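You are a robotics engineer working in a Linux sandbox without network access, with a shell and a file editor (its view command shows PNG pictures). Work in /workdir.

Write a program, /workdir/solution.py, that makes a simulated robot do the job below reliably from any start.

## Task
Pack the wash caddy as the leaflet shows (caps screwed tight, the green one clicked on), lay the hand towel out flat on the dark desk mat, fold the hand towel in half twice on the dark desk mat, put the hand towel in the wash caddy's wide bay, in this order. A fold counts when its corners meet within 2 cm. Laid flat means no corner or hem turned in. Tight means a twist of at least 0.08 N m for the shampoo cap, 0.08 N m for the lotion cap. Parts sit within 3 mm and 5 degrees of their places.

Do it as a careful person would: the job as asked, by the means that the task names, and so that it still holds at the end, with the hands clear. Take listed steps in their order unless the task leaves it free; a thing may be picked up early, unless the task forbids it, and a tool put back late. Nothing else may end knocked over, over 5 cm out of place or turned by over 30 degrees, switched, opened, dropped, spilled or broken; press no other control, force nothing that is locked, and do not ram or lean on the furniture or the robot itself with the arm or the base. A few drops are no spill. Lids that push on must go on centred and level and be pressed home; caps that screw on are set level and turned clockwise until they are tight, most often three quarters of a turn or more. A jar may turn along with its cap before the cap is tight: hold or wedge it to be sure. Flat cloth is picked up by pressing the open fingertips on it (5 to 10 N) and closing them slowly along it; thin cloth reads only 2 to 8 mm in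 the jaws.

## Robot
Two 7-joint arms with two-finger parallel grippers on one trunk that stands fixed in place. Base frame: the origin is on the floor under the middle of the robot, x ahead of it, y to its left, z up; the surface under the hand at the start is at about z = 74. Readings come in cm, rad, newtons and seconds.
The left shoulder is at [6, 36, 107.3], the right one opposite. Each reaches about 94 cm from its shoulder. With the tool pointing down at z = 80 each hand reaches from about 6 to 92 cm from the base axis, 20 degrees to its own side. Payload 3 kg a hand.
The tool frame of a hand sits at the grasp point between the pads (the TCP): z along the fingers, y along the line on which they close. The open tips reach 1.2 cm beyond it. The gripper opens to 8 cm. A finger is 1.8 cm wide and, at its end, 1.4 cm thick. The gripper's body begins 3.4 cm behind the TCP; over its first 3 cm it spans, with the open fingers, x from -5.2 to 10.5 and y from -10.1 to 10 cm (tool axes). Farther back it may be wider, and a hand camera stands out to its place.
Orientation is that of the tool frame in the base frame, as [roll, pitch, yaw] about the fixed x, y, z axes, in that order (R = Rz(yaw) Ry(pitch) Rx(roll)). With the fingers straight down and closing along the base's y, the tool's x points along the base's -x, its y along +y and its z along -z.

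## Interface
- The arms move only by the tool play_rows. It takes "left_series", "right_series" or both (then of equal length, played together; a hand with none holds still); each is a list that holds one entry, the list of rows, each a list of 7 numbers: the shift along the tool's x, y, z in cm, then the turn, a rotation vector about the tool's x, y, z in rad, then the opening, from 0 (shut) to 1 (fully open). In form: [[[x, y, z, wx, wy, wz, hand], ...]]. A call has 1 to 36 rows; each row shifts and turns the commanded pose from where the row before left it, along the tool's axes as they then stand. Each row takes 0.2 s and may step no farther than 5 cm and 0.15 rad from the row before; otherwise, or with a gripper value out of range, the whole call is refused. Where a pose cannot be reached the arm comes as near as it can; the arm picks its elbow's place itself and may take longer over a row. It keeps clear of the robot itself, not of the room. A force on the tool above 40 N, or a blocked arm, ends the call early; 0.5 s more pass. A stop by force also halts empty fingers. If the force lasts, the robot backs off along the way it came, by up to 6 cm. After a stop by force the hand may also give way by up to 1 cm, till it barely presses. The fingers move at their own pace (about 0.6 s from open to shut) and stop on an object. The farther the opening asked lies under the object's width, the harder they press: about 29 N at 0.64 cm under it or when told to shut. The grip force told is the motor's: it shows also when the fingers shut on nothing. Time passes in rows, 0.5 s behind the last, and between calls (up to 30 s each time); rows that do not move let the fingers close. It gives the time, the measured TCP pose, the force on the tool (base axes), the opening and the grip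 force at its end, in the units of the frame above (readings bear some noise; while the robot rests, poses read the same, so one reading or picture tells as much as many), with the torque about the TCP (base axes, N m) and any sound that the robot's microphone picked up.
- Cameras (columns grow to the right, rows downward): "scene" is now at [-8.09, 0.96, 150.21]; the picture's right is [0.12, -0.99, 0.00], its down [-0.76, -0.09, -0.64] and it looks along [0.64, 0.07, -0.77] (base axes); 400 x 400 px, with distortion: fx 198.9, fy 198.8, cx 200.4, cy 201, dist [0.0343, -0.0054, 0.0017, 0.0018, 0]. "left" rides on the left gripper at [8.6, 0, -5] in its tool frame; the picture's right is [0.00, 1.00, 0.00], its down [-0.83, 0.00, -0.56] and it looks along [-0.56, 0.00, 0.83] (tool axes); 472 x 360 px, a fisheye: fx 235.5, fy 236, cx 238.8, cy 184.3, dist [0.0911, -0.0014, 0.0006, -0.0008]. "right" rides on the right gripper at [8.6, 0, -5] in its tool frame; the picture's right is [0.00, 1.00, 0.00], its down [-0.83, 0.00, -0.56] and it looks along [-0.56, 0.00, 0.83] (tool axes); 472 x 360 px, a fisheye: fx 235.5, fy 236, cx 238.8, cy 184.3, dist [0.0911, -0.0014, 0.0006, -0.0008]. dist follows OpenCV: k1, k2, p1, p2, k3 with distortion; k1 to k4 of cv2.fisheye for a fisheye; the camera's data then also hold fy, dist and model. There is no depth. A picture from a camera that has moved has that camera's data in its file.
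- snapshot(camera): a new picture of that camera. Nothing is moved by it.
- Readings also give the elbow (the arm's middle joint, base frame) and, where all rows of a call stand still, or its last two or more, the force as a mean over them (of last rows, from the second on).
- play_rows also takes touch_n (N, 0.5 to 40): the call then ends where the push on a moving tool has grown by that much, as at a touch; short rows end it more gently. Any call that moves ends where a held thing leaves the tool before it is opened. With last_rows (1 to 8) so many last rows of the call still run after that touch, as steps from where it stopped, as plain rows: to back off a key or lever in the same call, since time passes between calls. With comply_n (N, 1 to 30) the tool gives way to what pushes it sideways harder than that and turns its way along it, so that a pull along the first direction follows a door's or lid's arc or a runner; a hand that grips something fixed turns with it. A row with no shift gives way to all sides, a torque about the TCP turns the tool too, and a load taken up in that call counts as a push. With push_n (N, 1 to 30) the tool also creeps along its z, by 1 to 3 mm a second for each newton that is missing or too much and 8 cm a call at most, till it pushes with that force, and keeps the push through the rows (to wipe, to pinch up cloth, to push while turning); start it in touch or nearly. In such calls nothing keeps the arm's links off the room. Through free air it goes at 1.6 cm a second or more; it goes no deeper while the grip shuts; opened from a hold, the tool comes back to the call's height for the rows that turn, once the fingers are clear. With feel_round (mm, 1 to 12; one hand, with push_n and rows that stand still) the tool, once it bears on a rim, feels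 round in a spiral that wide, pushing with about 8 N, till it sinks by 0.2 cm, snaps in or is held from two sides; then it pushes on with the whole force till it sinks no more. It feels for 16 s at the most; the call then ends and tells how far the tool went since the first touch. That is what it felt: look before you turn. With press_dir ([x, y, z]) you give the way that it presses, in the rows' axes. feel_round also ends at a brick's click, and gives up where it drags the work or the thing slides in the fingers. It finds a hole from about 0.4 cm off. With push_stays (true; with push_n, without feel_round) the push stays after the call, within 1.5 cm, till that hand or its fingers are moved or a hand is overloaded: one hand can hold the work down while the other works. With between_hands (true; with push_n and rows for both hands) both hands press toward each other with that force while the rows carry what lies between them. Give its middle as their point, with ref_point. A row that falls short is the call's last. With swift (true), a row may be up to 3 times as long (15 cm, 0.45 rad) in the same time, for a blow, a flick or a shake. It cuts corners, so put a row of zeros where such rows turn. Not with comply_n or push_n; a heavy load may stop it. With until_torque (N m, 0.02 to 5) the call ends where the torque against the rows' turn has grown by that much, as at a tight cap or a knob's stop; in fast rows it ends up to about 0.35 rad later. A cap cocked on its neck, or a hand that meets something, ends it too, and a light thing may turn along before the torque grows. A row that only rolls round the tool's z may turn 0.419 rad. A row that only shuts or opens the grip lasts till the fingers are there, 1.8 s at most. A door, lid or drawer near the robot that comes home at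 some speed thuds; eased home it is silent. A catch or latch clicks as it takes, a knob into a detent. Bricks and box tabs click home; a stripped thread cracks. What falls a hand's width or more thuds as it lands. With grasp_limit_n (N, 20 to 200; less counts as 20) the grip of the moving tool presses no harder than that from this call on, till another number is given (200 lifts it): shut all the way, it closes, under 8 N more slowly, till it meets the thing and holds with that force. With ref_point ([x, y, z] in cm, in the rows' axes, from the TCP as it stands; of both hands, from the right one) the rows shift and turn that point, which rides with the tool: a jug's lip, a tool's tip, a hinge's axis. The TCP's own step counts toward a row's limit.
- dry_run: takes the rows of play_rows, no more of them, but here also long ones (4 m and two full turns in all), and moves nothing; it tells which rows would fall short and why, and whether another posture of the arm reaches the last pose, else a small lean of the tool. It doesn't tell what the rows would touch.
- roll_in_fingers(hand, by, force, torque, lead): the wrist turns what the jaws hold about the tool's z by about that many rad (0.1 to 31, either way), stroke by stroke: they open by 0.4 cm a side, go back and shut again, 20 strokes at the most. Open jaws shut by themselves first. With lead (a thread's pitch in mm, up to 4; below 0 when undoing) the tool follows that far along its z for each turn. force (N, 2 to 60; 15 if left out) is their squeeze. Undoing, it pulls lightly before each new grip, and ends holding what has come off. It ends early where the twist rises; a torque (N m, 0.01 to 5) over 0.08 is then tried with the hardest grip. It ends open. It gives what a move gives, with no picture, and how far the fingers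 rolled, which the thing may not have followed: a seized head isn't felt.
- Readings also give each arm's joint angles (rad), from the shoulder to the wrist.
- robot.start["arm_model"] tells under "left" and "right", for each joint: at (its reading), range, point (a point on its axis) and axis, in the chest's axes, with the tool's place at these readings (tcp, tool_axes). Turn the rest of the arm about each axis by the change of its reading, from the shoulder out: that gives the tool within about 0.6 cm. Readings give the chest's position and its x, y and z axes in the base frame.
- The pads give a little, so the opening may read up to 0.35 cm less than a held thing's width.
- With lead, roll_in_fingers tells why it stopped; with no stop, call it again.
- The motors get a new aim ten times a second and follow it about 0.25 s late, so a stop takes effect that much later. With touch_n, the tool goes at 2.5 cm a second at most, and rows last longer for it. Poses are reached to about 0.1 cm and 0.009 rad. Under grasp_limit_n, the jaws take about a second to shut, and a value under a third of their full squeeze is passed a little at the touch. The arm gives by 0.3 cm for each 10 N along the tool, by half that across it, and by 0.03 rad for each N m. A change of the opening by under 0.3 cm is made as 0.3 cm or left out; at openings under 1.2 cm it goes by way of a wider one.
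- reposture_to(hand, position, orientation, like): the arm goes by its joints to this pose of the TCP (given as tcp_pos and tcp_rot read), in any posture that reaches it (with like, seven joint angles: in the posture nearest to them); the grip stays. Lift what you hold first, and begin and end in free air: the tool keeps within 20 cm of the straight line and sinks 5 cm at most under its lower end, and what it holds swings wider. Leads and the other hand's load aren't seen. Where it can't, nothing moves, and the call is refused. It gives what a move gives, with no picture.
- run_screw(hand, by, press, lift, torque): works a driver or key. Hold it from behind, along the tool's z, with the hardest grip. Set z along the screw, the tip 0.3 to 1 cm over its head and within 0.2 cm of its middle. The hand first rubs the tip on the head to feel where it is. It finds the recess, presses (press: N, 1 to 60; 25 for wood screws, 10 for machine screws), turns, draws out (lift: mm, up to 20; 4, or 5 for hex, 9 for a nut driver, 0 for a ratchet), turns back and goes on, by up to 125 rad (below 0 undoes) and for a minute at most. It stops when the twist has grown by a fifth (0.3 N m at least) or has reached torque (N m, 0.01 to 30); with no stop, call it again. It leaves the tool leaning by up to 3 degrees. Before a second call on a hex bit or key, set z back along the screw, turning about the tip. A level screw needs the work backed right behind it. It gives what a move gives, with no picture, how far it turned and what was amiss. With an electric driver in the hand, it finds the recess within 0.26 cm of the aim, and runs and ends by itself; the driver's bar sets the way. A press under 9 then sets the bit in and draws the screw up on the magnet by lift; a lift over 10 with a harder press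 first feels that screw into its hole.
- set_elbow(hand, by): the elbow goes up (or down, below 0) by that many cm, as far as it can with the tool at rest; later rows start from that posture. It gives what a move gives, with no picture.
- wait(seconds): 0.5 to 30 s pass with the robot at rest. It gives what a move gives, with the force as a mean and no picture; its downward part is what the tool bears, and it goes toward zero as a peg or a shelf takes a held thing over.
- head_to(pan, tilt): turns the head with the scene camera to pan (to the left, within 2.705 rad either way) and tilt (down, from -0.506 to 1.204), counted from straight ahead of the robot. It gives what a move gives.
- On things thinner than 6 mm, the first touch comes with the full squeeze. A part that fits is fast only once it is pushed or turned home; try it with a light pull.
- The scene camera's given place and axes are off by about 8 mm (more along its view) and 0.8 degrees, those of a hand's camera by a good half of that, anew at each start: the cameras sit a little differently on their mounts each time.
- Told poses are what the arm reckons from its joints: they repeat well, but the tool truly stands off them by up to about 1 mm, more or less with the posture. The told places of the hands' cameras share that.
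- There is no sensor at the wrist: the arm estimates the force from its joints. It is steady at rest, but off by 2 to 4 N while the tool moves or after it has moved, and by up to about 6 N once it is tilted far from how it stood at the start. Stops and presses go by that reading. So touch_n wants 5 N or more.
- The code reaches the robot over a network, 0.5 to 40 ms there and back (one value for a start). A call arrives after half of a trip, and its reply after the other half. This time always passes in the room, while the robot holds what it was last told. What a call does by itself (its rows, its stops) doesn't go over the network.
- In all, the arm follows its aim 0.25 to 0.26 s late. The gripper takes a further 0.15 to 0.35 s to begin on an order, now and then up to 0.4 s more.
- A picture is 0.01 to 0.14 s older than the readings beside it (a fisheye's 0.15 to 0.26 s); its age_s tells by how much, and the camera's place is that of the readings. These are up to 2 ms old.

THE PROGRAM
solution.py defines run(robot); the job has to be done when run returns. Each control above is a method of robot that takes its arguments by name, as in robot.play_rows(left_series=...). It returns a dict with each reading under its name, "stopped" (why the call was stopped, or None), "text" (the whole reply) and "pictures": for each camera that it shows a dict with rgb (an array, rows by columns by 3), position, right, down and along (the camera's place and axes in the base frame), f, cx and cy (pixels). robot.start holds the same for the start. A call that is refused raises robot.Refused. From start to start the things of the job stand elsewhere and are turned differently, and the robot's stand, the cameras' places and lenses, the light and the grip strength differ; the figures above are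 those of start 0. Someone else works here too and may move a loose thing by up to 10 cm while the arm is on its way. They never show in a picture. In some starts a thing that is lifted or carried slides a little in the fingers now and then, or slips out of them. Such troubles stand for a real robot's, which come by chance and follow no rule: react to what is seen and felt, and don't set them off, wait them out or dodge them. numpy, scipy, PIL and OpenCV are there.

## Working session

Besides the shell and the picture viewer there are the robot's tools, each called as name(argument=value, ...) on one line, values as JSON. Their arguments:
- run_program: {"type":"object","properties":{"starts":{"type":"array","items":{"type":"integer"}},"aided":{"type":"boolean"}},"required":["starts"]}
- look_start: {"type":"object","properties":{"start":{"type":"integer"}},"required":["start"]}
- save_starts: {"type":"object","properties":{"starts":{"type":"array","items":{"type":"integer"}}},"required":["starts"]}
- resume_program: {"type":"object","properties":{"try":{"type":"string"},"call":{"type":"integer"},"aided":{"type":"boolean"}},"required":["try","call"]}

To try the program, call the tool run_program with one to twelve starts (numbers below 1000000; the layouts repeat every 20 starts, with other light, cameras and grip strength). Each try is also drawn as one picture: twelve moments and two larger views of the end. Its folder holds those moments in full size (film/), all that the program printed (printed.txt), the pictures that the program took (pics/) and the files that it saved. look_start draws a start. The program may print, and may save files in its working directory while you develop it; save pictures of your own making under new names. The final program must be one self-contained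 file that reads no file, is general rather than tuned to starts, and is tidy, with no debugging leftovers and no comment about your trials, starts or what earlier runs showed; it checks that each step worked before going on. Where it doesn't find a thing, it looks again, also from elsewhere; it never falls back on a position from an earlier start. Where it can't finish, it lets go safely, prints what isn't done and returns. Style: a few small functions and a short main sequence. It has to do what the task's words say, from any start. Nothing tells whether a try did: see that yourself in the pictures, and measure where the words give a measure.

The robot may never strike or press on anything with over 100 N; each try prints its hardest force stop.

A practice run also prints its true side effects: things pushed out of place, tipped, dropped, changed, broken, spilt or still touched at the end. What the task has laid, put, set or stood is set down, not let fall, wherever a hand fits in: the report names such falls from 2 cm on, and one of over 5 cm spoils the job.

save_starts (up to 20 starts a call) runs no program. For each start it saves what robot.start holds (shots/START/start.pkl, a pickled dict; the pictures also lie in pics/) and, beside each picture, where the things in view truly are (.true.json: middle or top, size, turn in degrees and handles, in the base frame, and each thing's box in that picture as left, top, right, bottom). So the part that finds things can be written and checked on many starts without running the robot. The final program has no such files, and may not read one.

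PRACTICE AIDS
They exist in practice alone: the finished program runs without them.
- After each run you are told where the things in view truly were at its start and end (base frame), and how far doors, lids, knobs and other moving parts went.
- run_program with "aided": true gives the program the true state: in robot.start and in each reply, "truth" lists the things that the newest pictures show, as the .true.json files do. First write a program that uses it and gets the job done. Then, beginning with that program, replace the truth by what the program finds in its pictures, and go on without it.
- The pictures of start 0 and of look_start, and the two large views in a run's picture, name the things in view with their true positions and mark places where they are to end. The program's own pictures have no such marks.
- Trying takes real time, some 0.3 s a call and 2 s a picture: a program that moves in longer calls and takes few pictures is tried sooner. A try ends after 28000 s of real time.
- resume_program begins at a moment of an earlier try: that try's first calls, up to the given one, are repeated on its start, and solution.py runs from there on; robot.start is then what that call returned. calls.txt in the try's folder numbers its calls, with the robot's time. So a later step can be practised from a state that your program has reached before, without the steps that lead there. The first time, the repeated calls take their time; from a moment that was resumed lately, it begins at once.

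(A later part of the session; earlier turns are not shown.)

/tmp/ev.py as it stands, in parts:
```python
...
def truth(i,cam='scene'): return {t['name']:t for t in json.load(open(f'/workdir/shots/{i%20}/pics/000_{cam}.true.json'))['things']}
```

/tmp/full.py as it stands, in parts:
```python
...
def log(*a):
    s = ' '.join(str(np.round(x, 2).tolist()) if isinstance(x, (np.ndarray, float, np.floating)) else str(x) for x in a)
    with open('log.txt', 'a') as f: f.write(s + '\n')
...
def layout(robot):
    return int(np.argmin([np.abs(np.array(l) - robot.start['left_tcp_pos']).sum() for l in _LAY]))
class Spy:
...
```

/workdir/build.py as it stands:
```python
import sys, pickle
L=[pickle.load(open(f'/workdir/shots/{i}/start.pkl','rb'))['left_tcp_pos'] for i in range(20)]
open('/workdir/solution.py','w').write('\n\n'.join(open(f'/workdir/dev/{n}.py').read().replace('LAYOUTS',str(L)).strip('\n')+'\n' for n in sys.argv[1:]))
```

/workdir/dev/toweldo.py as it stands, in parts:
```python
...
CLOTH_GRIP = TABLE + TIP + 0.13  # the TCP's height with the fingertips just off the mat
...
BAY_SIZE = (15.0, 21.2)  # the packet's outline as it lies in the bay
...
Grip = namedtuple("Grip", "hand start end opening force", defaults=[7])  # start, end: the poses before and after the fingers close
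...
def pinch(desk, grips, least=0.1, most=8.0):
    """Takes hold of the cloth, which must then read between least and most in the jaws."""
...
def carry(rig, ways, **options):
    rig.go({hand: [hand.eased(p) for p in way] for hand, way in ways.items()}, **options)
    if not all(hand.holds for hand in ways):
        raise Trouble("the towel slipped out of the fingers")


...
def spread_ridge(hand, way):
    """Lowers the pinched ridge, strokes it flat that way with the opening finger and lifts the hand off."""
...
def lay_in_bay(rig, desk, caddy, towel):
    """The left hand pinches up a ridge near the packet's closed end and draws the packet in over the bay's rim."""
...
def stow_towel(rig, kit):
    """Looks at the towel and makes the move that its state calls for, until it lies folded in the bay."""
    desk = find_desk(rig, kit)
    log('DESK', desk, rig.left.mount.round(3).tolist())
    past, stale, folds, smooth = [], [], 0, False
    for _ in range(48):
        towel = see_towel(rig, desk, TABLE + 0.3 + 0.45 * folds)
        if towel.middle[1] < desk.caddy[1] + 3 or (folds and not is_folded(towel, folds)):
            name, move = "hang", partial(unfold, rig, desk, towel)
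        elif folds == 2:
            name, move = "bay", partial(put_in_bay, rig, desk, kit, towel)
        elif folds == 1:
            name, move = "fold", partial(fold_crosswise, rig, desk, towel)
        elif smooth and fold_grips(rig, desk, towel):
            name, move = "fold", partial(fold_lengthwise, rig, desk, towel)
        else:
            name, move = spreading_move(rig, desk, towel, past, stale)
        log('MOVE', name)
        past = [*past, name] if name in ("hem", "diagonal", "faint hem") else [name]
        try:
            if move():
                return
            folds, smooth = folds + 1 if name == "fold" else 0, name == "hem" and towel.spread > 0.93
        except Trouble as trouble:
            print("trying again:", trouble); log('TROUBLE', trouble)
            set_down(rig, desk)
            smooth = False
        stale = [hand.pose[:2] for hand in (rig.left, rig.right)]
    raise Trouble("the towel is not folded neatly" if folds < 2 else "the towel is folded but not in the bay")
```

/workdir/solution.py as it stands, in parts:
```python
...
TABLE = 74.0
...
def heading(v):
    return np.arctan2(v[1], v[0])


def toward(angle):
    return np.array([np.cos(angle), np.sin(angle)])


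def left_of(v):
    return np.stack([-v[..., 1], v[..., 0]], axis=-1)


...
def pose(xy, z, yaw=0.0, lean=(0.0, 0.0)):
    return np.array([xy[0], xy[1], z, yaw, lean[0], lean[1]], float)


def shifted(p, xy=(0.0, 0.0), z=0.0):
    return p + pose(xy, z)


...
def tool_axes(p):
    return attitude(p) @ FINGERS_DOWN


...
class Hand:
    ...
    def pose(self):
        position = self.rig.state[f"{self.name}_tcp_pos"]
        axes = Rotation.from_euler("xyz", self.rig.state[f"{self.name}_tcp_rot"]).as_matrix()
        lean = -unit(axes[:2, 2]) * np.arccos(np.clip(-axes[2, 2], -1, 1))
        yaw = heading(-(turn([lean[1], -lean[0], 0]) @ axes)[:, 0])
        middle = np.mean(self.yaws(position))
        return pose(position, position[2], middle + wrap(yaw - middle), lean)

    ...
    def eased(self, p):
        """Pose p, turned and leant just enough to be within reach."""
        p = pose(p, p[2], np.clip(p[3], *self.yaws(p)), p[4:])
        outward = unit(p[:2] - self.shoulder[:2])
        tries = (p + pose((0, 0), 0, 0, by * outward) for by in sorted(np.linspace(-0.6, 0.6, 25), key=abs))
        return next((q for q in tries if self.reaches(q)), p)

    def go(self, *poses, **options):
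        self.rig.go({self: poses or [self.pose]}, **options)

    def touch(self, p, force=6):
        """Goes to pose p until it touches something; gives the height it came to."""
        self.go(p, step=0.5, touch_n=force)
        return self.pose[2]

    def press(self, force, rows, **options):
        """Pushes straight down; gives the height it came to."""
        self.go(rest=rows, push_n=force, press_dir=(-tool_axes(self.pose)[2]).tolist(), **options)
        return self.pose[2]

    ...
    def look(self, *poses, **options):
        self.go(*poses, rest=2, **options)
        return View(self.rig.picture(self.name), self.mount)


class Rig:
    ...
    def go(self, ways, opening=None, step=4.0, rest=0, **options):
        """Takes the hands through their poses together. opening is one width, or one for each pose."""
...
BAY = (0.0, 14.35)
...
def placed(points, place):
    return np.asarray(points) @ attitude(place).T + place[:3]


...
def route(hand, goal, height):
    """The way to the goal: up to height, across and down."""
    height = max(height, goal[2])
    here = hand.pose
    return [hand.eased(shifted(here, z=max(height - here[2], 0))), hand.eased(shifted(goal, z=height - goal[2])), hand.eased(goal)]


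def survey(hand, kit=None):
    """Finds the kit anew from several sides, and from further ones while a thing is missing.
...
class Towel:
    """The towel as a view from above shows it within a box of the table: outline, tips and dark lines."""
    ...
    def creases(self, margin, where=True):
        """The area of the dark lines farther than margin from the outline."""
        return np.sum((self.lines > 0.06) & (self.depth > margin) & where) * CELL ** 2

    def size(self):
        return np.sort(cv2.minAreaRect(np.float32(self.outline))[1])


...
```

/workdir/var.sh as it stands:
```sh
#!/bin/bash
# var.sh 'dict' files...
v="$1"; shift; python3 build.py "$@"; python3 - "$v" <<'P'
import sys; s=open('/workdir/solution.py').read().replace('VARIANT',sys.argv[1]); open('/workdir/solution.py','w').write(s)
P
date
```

View /workdir/v/a.png

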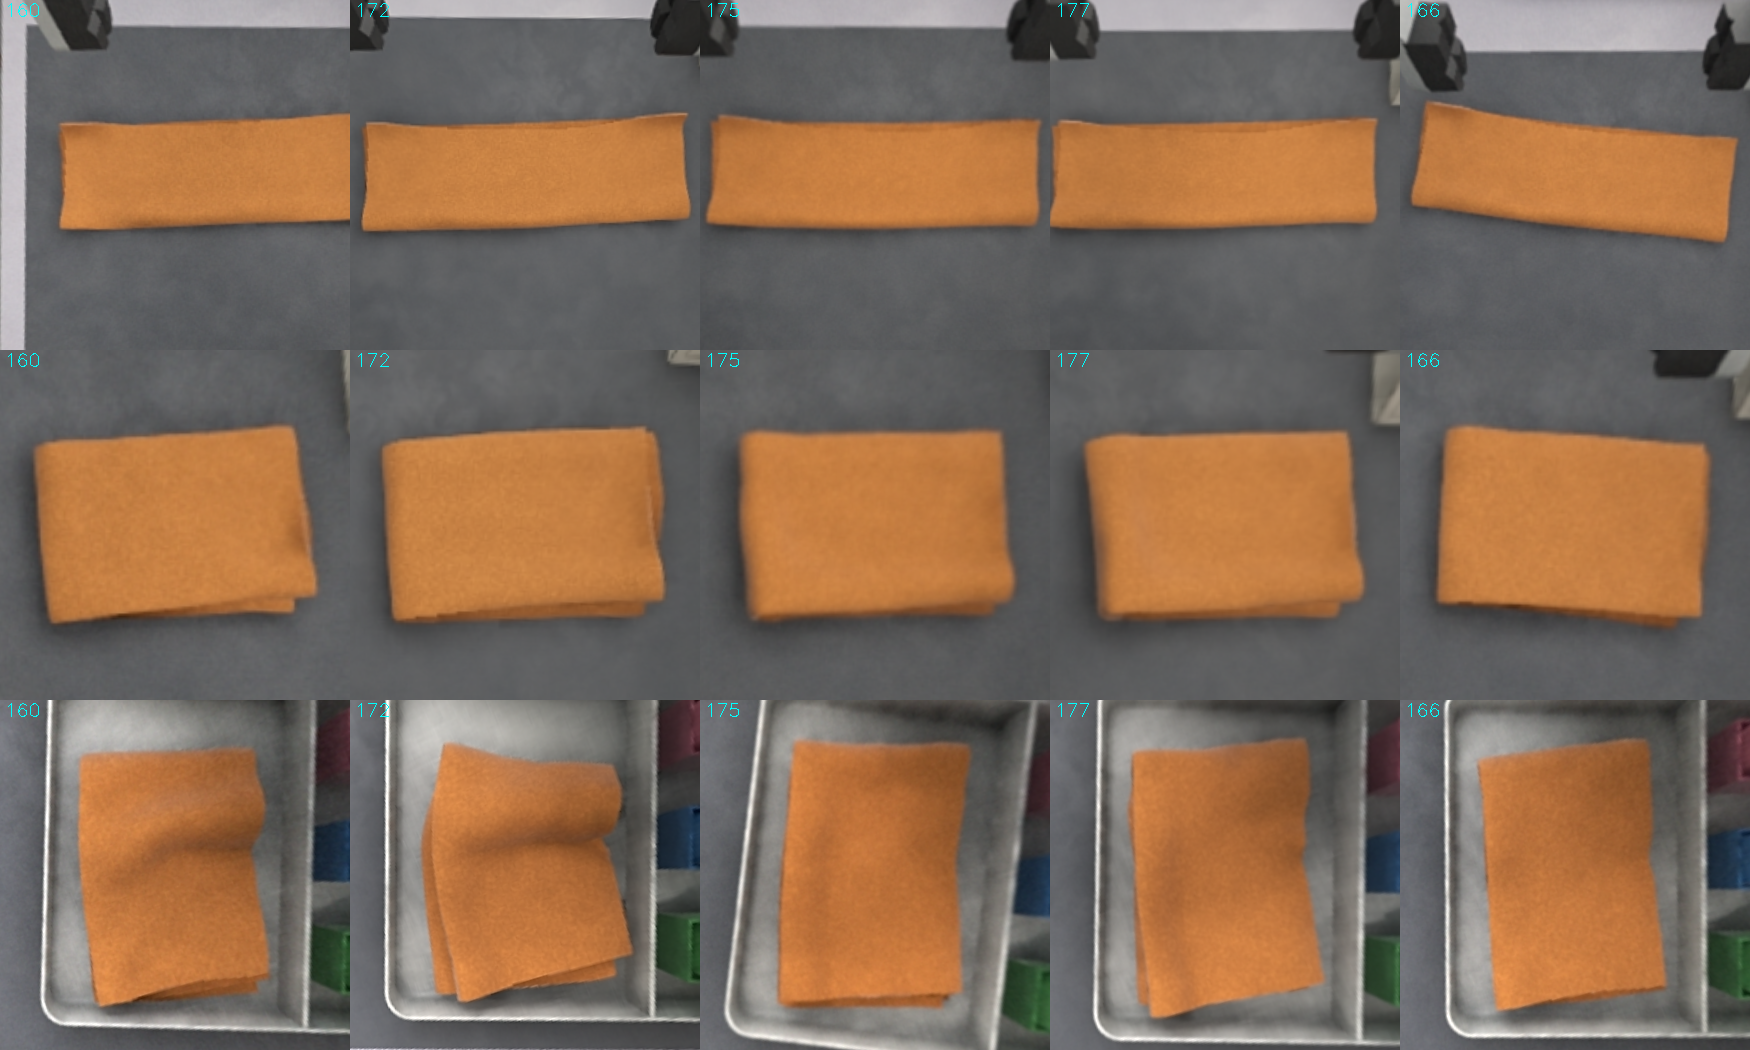

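```bash
cd /workdir; ls runs/048_start160 runs/039_start140 runs/029_start100 | grep -v png; ls runs | sed 's/_start.*//' | sort | uniq -c | tr '\n' ' '; python3 st.py 038 | cut -c1-400; python3 st.py 030 | cut -c1-300;  python3 st.py 028 | cut -c1-300; grep -h "^BAY" runs/038_start*/log.txt
```

```text
runs/029_start100:
calls.txt
film
pics
printed.txt
solution.py

runs/039_start140:
calls.txt
film
pics
printed.txt
solution.py

runs/048_start160:
calls.txt
film
pics
printed.txt
solution.py
      1 002       2 003      12 004       1 005       1 006       1 007       1 008       1 009       1 010       1 011       1 012       2 013       8 014       6 015       3 016      12 017      12 018       1 019       1 020       1 021      12 022      12 023      12 024      12 025      12 026      12 027      12 028      12 029       6 030       1 031       1 032       1 033       1 034       1 035       1 036       1 037      12 038      12 039      12 040       1 041       1 042       1 043       1 044      12 045      12 046       9 047      12 048 111 hdhhFFB flat(27.4,41.4,27.6,41.7) sk0.5 F1 R(-0.5,-0.3,2.1) L(-0.0,-1.0,2.2) | F2 C(-0.2,-0.3)B(0.9,-0.4)A(1.0,0.3) z1.7 M1.3 | F3 C(-0.7,-0.4)B(-0.6,-0.8)A(-0.4,0.0) z1.8 M1.0
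112 hdhhFFB flat(27.7,41.5,27.4,41.6) sk0.2 F1 R(-0.1,-0.4,1.6) L(-0.0,-1.3,2.5) | F2 C(-0.1,-0.4)B(1.1,-0.5)A(0.9,-0.2) z1.8 M1.2 | F3 C(-0.5,0.0)B(0.0,-0.3)A(-0.1,0.7) z1.9 M1.0
113 [('cap', 'pink') has moved]hdhhFFB flat(27.6,41.3,27.1,41.8) sk0.2 F1 R(0.6,-0.3,1.4) L(0.3,-0.8,1.8) | F2 C(0.7,-0.4)B(1.7,-0.5)A(1.9,0.0) z1.6 M1.9 | F3 C(0.0,-0.3)B(0.1,-0.7)A(-0.2,-0.2) z1.7 M0.7
114 hdhfhFFB flat(27.5,41.5,27.6,41.7) sk0.2 F1 R(-0.4,-0.3,2.1) L(0.3,-1.2,2.2) | F2 C(-0.1,-0.3)B(1.1,0.2)A(0.7,-0.2) z1.8 M1.3 | F3 C(0.3,-0.2)B(1.1,0.2)A(1.0,0.1) z1.9 M1.1
115 [('cap', 'pink') has moved]hd[stopped in row 3 (left hand): the held t]h[stopped in row 3 (left hand): the held t]dhhhFFB flat(27.8,41.5,27.0,41.5) sk0.4 F1 R(0.1,-0.3,1.7) L(0.5,-1.0,1.6) | F2 C(0.4,-0.3)B(1.6,-0.2)A(1.2,-0.2) z1.7 M1.6 | F3 C(0.0,-0.1)B(0.5,-0.4)A(-0.1,-0.6) z1.7 M0.6
116 hdfhFFB flat(27.2,41.1,27.7,41.8) sk-0.0 F1 R(-0.1,-0.3,1.6) L(-0.1,-1.3,2.3) | F2 C(-0.0,-0.4)B(1.2,-0.5)A(1.1,-0.1) z1.6 M1.3 | F3 C(-0.3,-0.2)B(0.2,-0.4)A(-0.1,0.0) z1.7 M0.5
117 hdhhFFB flat(27.6,41.4,27.3,41.7) sk0.1 F1 R(-0.7,-0.5,2.2) L(0.3,-1.2,2.1) | F2 C(-0.3,-0.5)B(1.2,0.2)A(0.8,0.0) z1.6 M1.7 | F3 C(0.5,0.1)B(0.7,0.9)A(0.8,1.0) z1.8 M1.3
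118 hdhhFFBh[the pinch got too little or too much clo]hfhhhfdhhFF[the pinch got too little or too much clo]FB flat(27.2,40.6,27.6,41.5) sk0.9 F1 R(-0.5,-0.4,1.4) L(0.3,-1.0,2.0) | F2 C(-0.6,-0.4)B(1.1,-0.1)A(0.9,0.0) z2.2 M1.7 | F3 C(-1.2,1.2)B(0.4,1.7)A(0.1,1.9) z2.1 M1.9 | F3 C(-1.2,1.2)B(0.4,1.7)A(0.1,1.9) z2.1 M1.9 | flat(27.6,41.1,27.3,41.6) sk-0.3 F1 R(-0.1,-0.4,2.3) L(-0.2,-1.0,2.1) | flat(
120 hdhhhFFB flat(27.4,40.7,27.5,41.8) sk-0.7 F1 R(-0.6,-0.6,2.8) L(-0.1,-1.2,2.2) | F2 C(0.3,-0.8)B(1.3,-1.2)A(1.4,-1.1) z1.7 M1.8 | F3 C(0.2,-0.2)B(-0.2,-1.0)A(0.4,-0.5) z1.5 M1.0
121 hdhhFFB flat(27.4,41.5,27.6,41.5) sk0.5 F1 R(-0.3,-0.2,1.5) L(0.1,-1.1,2.4) | F2 C(-0.2,-0.2)B(1.2,-0.1)A(1.1,0.2) z1.6 M1.4 | F3 C(-0.4,-0.2)B(0.0,-0.4)A(-0.2,0.0) z1.8 M0.4
126 hdhhFFB flat(27.1,40.6,27.3,41.8) sk0.2 F1 R(-0.4,-0.8,2.0) L(0.1,-1.1,2.3) | F2 C(-0.4,-0.9)B(1.3,-0.3)A(1.1,-0.1) z1.7 M1.8 | F3 C(-0.8,-0.9)B(-0.5,-1.5)A(-0.7,-1.6) z1.8 M1.7
139 hdhhFFBhhdhhFFBhhfhhFFBhhf[stopped in row 3 (left hand): the held t]hdhhFF[the towel is folded but not in the bay] flat(27.5,41.2,27.6,41.8) sk0.2 F1 R(-0.3,-0.4,1.5) L(0.0,-1.2,2.2) | F2 C(-0.3,-0.5)B(1.1,-0.8)A(0.9,-0.6) z1.8 M1.4 | F3 C(-0.4,-0.6)B(0.1,-1.0)A(-0.4,-1.4) z1.8 M1.5 | F3 C(-0.4,-0.6)B(0.1,-1.0)A(-0.4,-1.4) z1.8 M1.5 | flat(27.2,41.2,27.2,41.8) sk0.2 F1 R(-0.9,-0.9,1.8) L(0.5,-
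40 hdhhFFB flat(26.5,40.8,27.8,41.3) sk0.6 F1 R(-0.4,-0.4,1.7) L(0.0,-1.0,2.3) | F2 C(-0.3,-0.4)B(1.0,0.0)A(0.8,0.2) z2.3 M1.4 | F2 C(-0.3,-0.4)B(1.2,0.0)A(1.0,0.1) z2.1 M1.6 | F3 C(-0.5,-0.1)B(0.2,-0.2)A(-0.5,-0.5) z2.3 M0.8
46 hdhhFFB flat(27.6,41.4,27.4,41.5) sk-0.3 F1 R(-0.3,-0.6,2.1) L(0.2,-1.5,2.2) | F2 C(0.1,-0.5)B(0.4,-0.4)A(0.1,-0.6) z2.1 M0.6 | F2 C(0.1,-0.5)B(0.5,-0.5)A(0.3,-0.9) z1.9 M0.9 | F3 C(0.4,0.0)B(-0.6,-0.6)A(-0.8,-0.9) z1.9 M1.5
49 hdhhFFB flat(27.4,41.3,27.7,41.5) sk0.4 F1 R(-0.2,-0.1,1.7) L(-0.0,-1.0,2.2) | F2 C(-0.1,-0.2)B(0.6,-0.5)A(0.4,-0.2) z2.4 M0.8 | F3 C(-0.9,0.2)B(-0.7,-0.2)A(-1.3,0.1) z2.4 M1.3
51 hdhhhFFB flat(27.6,41.5,27.2,41.5) sk0.4 F1 R(-0.5,-0.2,1.8) L(0.3,-1.2,2.0) | F2 C(-0.3,-0.2)B(0.1,-0.6)A(0.0,-0.5) z1.8 M0.6 | F2 C(-0.2,-0.2)B(0.3,-0.7)A(0.2,-0.7) z1.7 M0.8 | F3 C(0.0,0.3)B(-0.2,-0.3)A(0.3,0.1) z1.8 M0.6
53 hdhhhhFFB[the pinch missed the lowest layer]B flat(27.4,41.2,27.3,41.8) sk-0.1 F1 R(-0.2,-0.4,2.2) L(-0.1,-1.0,2.2) | F2 C(0.3,-0.5)B(0.8,-0.5)A(0.6,-0.0) z1.9 M0.9 | F3 C(-0.5,-0.3)B(-0.4,-0.8)A(0.8,-1.1) z1.8 M1.5 | F3 C(0.1,-0.3)B(-0.5,-0.7)A(0.1,0.6) z1.9 M1.4
57 hdhhFFB flat(27.4,41.4,27.5,41.5) sk0.5 F1 R(-0.4,-0.2,1.7) L(0.2,-0.9,2.2) | F2 C(-0.3,-0.2)B(0.7,-0.8)A(0.6,-0.3) z2.3 M1.2 | F3 C(-0.1,0.3)B(-0.3,-0.4)A(-0.7,0.1) z2.2 M0.7
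80 hdhfhhFFB flat(26.4,41.4,27.5,41.5) sk0.1 F1 R(0.0,-0.2,1.6) L(0.1,-1.1,2.5) | F2 C(0.2,-0.3)B(1.1,0.2)A(1.0,0.4) z2.4 M1.1 | F3 C(-0.2,0.1)B(0.5,1.0)A(0.3,1.0) z2.3 M1.1
81 hdhhFFhhdhhFFB flat(27.3,41.2,27.9,41.5) sk0.5 F1 R(-0.1,0.0,1.6) L(-0.0,-0.9,2.1) | F2 C(-0.1,-0.1)B(1.2,-0.0)A(1.0,0.6) z2.1 M1.3 | flat(27.1,41.4,27.6,41.2) sk0.6 F1 R(-0.4,-0.1,1.8) L(0.5,-1.0,2.0) | F2 C(-0.3,-0.1)B(0.5,-0.4)A(0.1,-0.5) z1.9 M0.9 | F3 C(-0.4,-0.3)B(-0.1,-0.6)A(0.6,0.5) z1.6 
82 hdhhFFBfhdfhdhhFFB[the pinch missed the lowest layer]B flat(27.3,41.4,27.1,41.6) sk0.6 F1 R(-0.3,-0.4,1.7) L(0.2,-1.2,2.5) | F2 C(-0.2,-0.4)B(0.6,-0.3)A(0.3,-0.3) z2.1 M0.8 | F3 C(-0.3,-0.2)B(-0.1,-0.5)A(-0.9,-0.6) z2.0 M1.1 | F3 C(5.2,-0.1)B(-10.5,4.6)A(-15.7,12.0) z2.1 M24.1 | flat(27.6,41.2,27
83 hdfhhhFFBfhdhd[stopped in row 3 (left hand): the held t]hdhhFFB flat(27.6,41.0,27.3,41.3) sk-0.3 F1 R(0.5,0.2,2.1) L(-0.3,-0.6,1.9) | F2 C(0.9,0.2)B(1.4,0.2)A(1.6,1.4) z2.0 M2.1 | F3 C(0.3,0.0)B(0.3,0.0)A(0.6,1.6) z2.0 M1.7 | F3 C(-2.9,8.3)B(-20.0,5.2)A(-19.1,6.4) z1.8 M20.7 | flat(27.5,40.9,27.3
84 hdhhFFB flat(27.3,40.3,27.9,41.6) sk0.8 F1 R(-0.6,-0.3,1.7) L(-0.0,-0.7,2.2) | F2 C(-0.4,-0.2)B(0.6,-0.2)A(0.7,1.1) z2.2 M1.6 | F3 C(-0.3,0.1)B(-0.2,-0.5)A(-0.5,0.8) z2.2 M1.3
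86 hdhfhhhhdhhFFB flat(27.1,40.9,27.6,41.6) sk0.4 F1 R(-0.3,-0.3,2.3) L(0.5,-0.8,1.9) | F2 C(-0.0,-0.3)B(0.7,-0.1)A(0.6,0.2) z2.1 M0.8 | F3 C(-0.1,0.3)B(0.0,1.0)A(-0.5,1.1) z2.1 M1.2
87 hdfhFFB flat(27.3,41.4,27.6,41.7) sk0.3 F1 R(-0.2,-0.0,1.9) L(-0.3,-0.5,1.5) | F2 C(0.1,-0.1)B(0.9,-0.8)A(1.1,0.7) z2.3 M1.5 | F3 C(0.3,0.1)B(0.0,-0.6)A(0.4,0.8) z2.2 M1.5
88 hdhhFF[the pinch got too little or too much clo]FB flat(27.5,41.3,27.3,41.4) sk0.2 F1 R(0.6,0.1,1.5) L(-0.2,-0.7,2.3) | flat(27.5,41.3,27.3,41.4) sk0.2 F1 R(0.7,0.1,1.5) L(0.2,-0.4,1.1) | F2 C(0.8,0.1)B(1.1,-0.6)A(1.3,0.7) z2.4 M1.5 | F3 C(0.2,0.0)B(0.3,-0.4)A(0.8,1.1) z2.2 M1.6
89 [('cap', 'blue') has moved]hdhhFFB flat(27.5,41.4,27.4,41.7) sk0.1 F1 R(-0.0,-0.2,1.9) L(0.1,-1.2,2.1) | F2 C(0.3,-0.2)B(0.8,-0.5)A(0.8,0.5) z2.4 M1.0 | F3 C(-0.1,0.0)B(-0.3,-0.6)A(-0.6,0.5) z2.3 M1.1
93 hdhhFFBf[stopped in row 7 (right hand): the held ]hhdhhFFB[the pinch missed the lowest layer]B flat(27.6,41.6,27.2,41.6) sk0.4 F1 R(0.7,0.2,1.7) L(-0.2,-0.7,2.2) | F2 C(0.9,0.2)B(1.0,-0.3)A(1.1,-0.0) z1.8 M1.1 | F3 C(0.5,-0.2)B(-0.3,-0.9)A(0.8,0.3) z1.7 M1.6 | F3 C(7.6,8.0)B(-21.0,3.5)A(-13.4,10.
98 hdhhFFB flat(27.5,41.4,27.5,41.8) sk-0.1 F1 R(0.4,-0.1,1.7) L(0.3,-1.0,2.3) | F2 C(0.5,-0.2)B(1.3,0.2)A(1.0,0.7) z2.8 M1.3 | F3 C(0.0,-0.1)B(1.3,1.1)A(1.0,1.4) z2.6 M1.8
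99 hdhhFFB[stopped in row 3 (left hand): the held t]h[the pinch got too little or too much clo]hhhdhhFFBhdhhhhFFB flat(27.3,41.4,27.4,41.8) sk-0.0 F1 R(-0.1,-0.2,1.7) L(-0.3,-1.1,2.2) | F2 C(-0.1,-0.2)B(0.7,-0.3)A(0.7,0.6) z2.4 M1.1 | F3 C(-0.1,-0.2)B(0.4,-0.5)A(-0.5,0.1) z2.2 M1.1 | F3 C(-0.1,-0.1)
```

```bash
cd /workdir; cat dev/mt.py; cat dev/xt.py | head -40; cat > dev/xi.py <<'E'
IRONS = {'a': (4.5, 0.5, 0, 8), 'b': (5.0, 1.5, -1, 8), 'c': (3.0, 1.5, -1, 12)}  # width, centre, way, push
def corners_now(hand):
    return hand.rig.robot.truth.get('hand towel', {}).get('own_corners')
def bay_look(rig, desk, bay, caddy, tag):
    hand = rig.left
    view = hand.look(*route(hand, pose(bay, TABLE + 22, -1.2, 0.3 * toward(-1.2)), 0), opening=8)
    towel = Towel(view, bay - 18, bay + 18, TABLE + 2)
    log('BLOOK', tag, bay, towel.size(), towel.creases(2.2), corners_now(hand))
    return towel
def iron(hand, centre, along, name):
    width, at, way, push = IRONS[name]
    hand.go(*route(hand, shifted(centre, at * along, 5), 0)[1:], opening=width)
    hand.touch(shifted(hand.pose, z=TABLE + 2 - hand.pose[2]), 8)
    hand.press(push, 6)
    widths, here = np.linspace(hand.gap, 8, 10), hand.pose
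    hand.go(*(shifted(here, (w - widths[0]) / 2 * way * along) for w in widths), opening=widths, rest=2,
            push_n=push, press_dir=(-tool_axes(here)[2]).tolist())
    hand.go(hand.eased(shifted(hand.pose, z=6)), step=2)
def relay(rig, desk, caddy, towel):
    hand, along = rig.left, toward(caddy[3]); way = along
    s = (towel.outline - towel.middle) @ along
    closed = towel.middle + np.percentile(s, 90) * along
    heel = closed - 10.5 * way - 2.6 * left_of(way)
    a, b = (hand.eased(pose(heel + by * way, CLOTH_GRIP + 0.6, heading(way) - np.pi / 2)) for by in (4.0, 0.5))
    b[3:] = a[3:]
    pinch(desk, [Grip(hand, a, b, 8.0, 20)])
    log('GAP', hand.gap)
    here, spot = hand.pose, placed([BAY[0] + 0.5, BAY[1] - 2, 0], caddy)[:2]
    last = hand.eased(pose(spot + 3 * along, TABLE + 3.5, heading(along) - np.pi / 2))
    rise = [pose(here[:2] - back * way, TABLE + z, here[3]) for back, z in ((2, 8.5), (6, 15.5), (7, 26))]
    over, *descent = (pose(spot - back * along, TABLE + z, last[3], lean * along if lean else last[4:]) for back, z, lean in
                      ((18.5, 26, 0.25), (18.5, 14, 0.25), (12, 11, 0.12), (6, 9, 0), (0, 6.5, 0)))
    carry(rig, {hand: rise}, step=2)
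    carry(rig, {hand: [over]}, step=2.5, rest=2)
    carry(rig, {hand: descent}, step=1.3)
    spread_ridge(hand, along)
def put_in_bay(rig, desk, kit, towel):
    hand, caddy = rig.left, kit["caddy"]; along = toward(caddy[3]); bay = placed([*BAY, 0], caddy)[:2]
    log('BLOOK', 'mat', bay, towel.size(), 0, corners_now(hand))
    lay_in_bay(rig, desk, caddy, towel)
    log('RESUME', rig.robot.n)
    try:
        for k in range(4):
            if k: relay(rig, desk, caddy, towel)
            centre = shifted(hand.pose, along, -6)
            bay_look(rig, desk, bay, caddy, 'laid')
            name = 'abc'[(_N[0] + k) % 3]
            iron(hand, centre, along, name)
            towel = bay_look(rig, desk, bay, caddy, name)
            if np.abs(towel.size() - BAY_SIZE).max() > 3: break
    except Trouble as t: log('TROUBLE', t)
    return True
_N = [0]
def run(robot):
    rig = Rig(Spy(robot)); _N[0] = layout(robot)
    kit = survey(rig.right)
    try: stow_towel(rig, kit)
    except Trouble as t: log('GIVE UP', t)
E
sed -i 's/for _ in range(48):/for _ in range(48):/' dev/toweldo.py; ./var.sh "{}" base dbg kitsee kitdo towelsee toweldo xi; sed -i 's/for _ in range(48):/for _ in range(14):/' solution.py
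```

```text
def run(robot):
    rig = Rig(Spy(robot))
    c = rig.robot.truth['wash caddy']['centre']
    kit = {'caddy': pose([c[0], c[1] - 9.75], CADDY_FLOOR)}
    globals()['survey'] = lambda hand, k: kit
    log('P', {})
    try:
        stow_towel(rig, kit)
    except Trouble as t:
        log('GIVE UP', t); print('give up', t)

def close_x(hand, start, end, opening, force, rate):
    hand.touch(shifted(start, z=-0.5), 5)
    push = {"push_n": force, "press_dir": (-tool_axes(start)[2]).tolist()}
    hand.go(rest=2 + int(max(hand.pose[2] - CLOTH_GRIP, 0) / 0.35), **push)
    start, end = hand.pose, hand.pose + end - start
    for _ in range(3):
        shares = np.minimum(np.arange(opening - hand.gap + rate, opening + 3.5 * rate, rate) / opening, 1)
        try:
            return hand.go(*(start + share * (end - start) for share in shares), opening=opening * (1 - shares), **push)
        except Trouble as trouble:
            log('SNAG', trouble)

VARS = dict(R=(2.5, 10, .5, 0, 0), P=(2.5, 20, .5, 0, 0), E=(1.0, 14, .5, 0, 0), H=(-1.5, 10, .5, .19, .3), F=(2.5, 12, 1.2, 0, 0))

def lay_packet(rig, desk, towel, middle, along, name):
    d3, force, rate, lean0, lean1 = VARS[name]
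    hand, corners = rig.left, quad(towel)
    closed, other = corners[2:].mean(axis=0), corners[:2].mean(axis=0)
    way = unit(closed - other)
    heel = closed - (8 + d3) * way - P['lat3'] * left_of(way)
    grip = Grip(hand, *(pose(heel + by * way, CLOTH_GRIP, heading(way) - np.pi / 2, lean * way) for by, lean in ((4.0, lean0), (0.5, lean1))), 8.0)
    approach(grip, desk)
    close_x(*grip, force, rate)
    hand.go(hand.eased(shifted(hand.pose, z=1.5)), step=0.75, rest=1)
    log('PINCH', [hand.gap])
    spy_cloth('G3', hand)
    here = hand.pose
    last = middle + (3 - d3) * along - P['y3'] * left_of(along)
    last = hand.eased(pose(last + 3 * along, TABLE + 3.5, heading(along) - np.pi / 2)) - pose(3 * along, 0)
    carry(rig, {hand: [pose(here[:2] - back * way, TABLE + z, here[3]) for back, z in ((2, 8.5), (6, 15.5), (7, 26))]}, step=2)
    more = 2.5 - d3
    comb = [pose(last[:2] - back * along, TABLE + z, last[3], last[4:] * (back < 9) + lean * along)
            for back, z, lean in ((18.5 + more, 26, .25), (18.5 + more, 14 + more, .25), (12 + more, 11 + more / 2, .12), (6 + more / 2, 9, 0), (0, 6.5, 0))]
    carry(rig, {hand: comb[:1]}, step=2.5, rest=2)
    spy_cloth('H3', hand)
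    carry(rig, {hand: comb[1:]}, step=1.3)
    hand.touch(shifted(last, z=-1.5), 8)
    push = {"push_n": 8, "press_dir": (-tool_axes(last)[2]).tolist()}
    hand.go(rest=6, **push)
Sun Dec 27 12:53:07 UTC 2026
```

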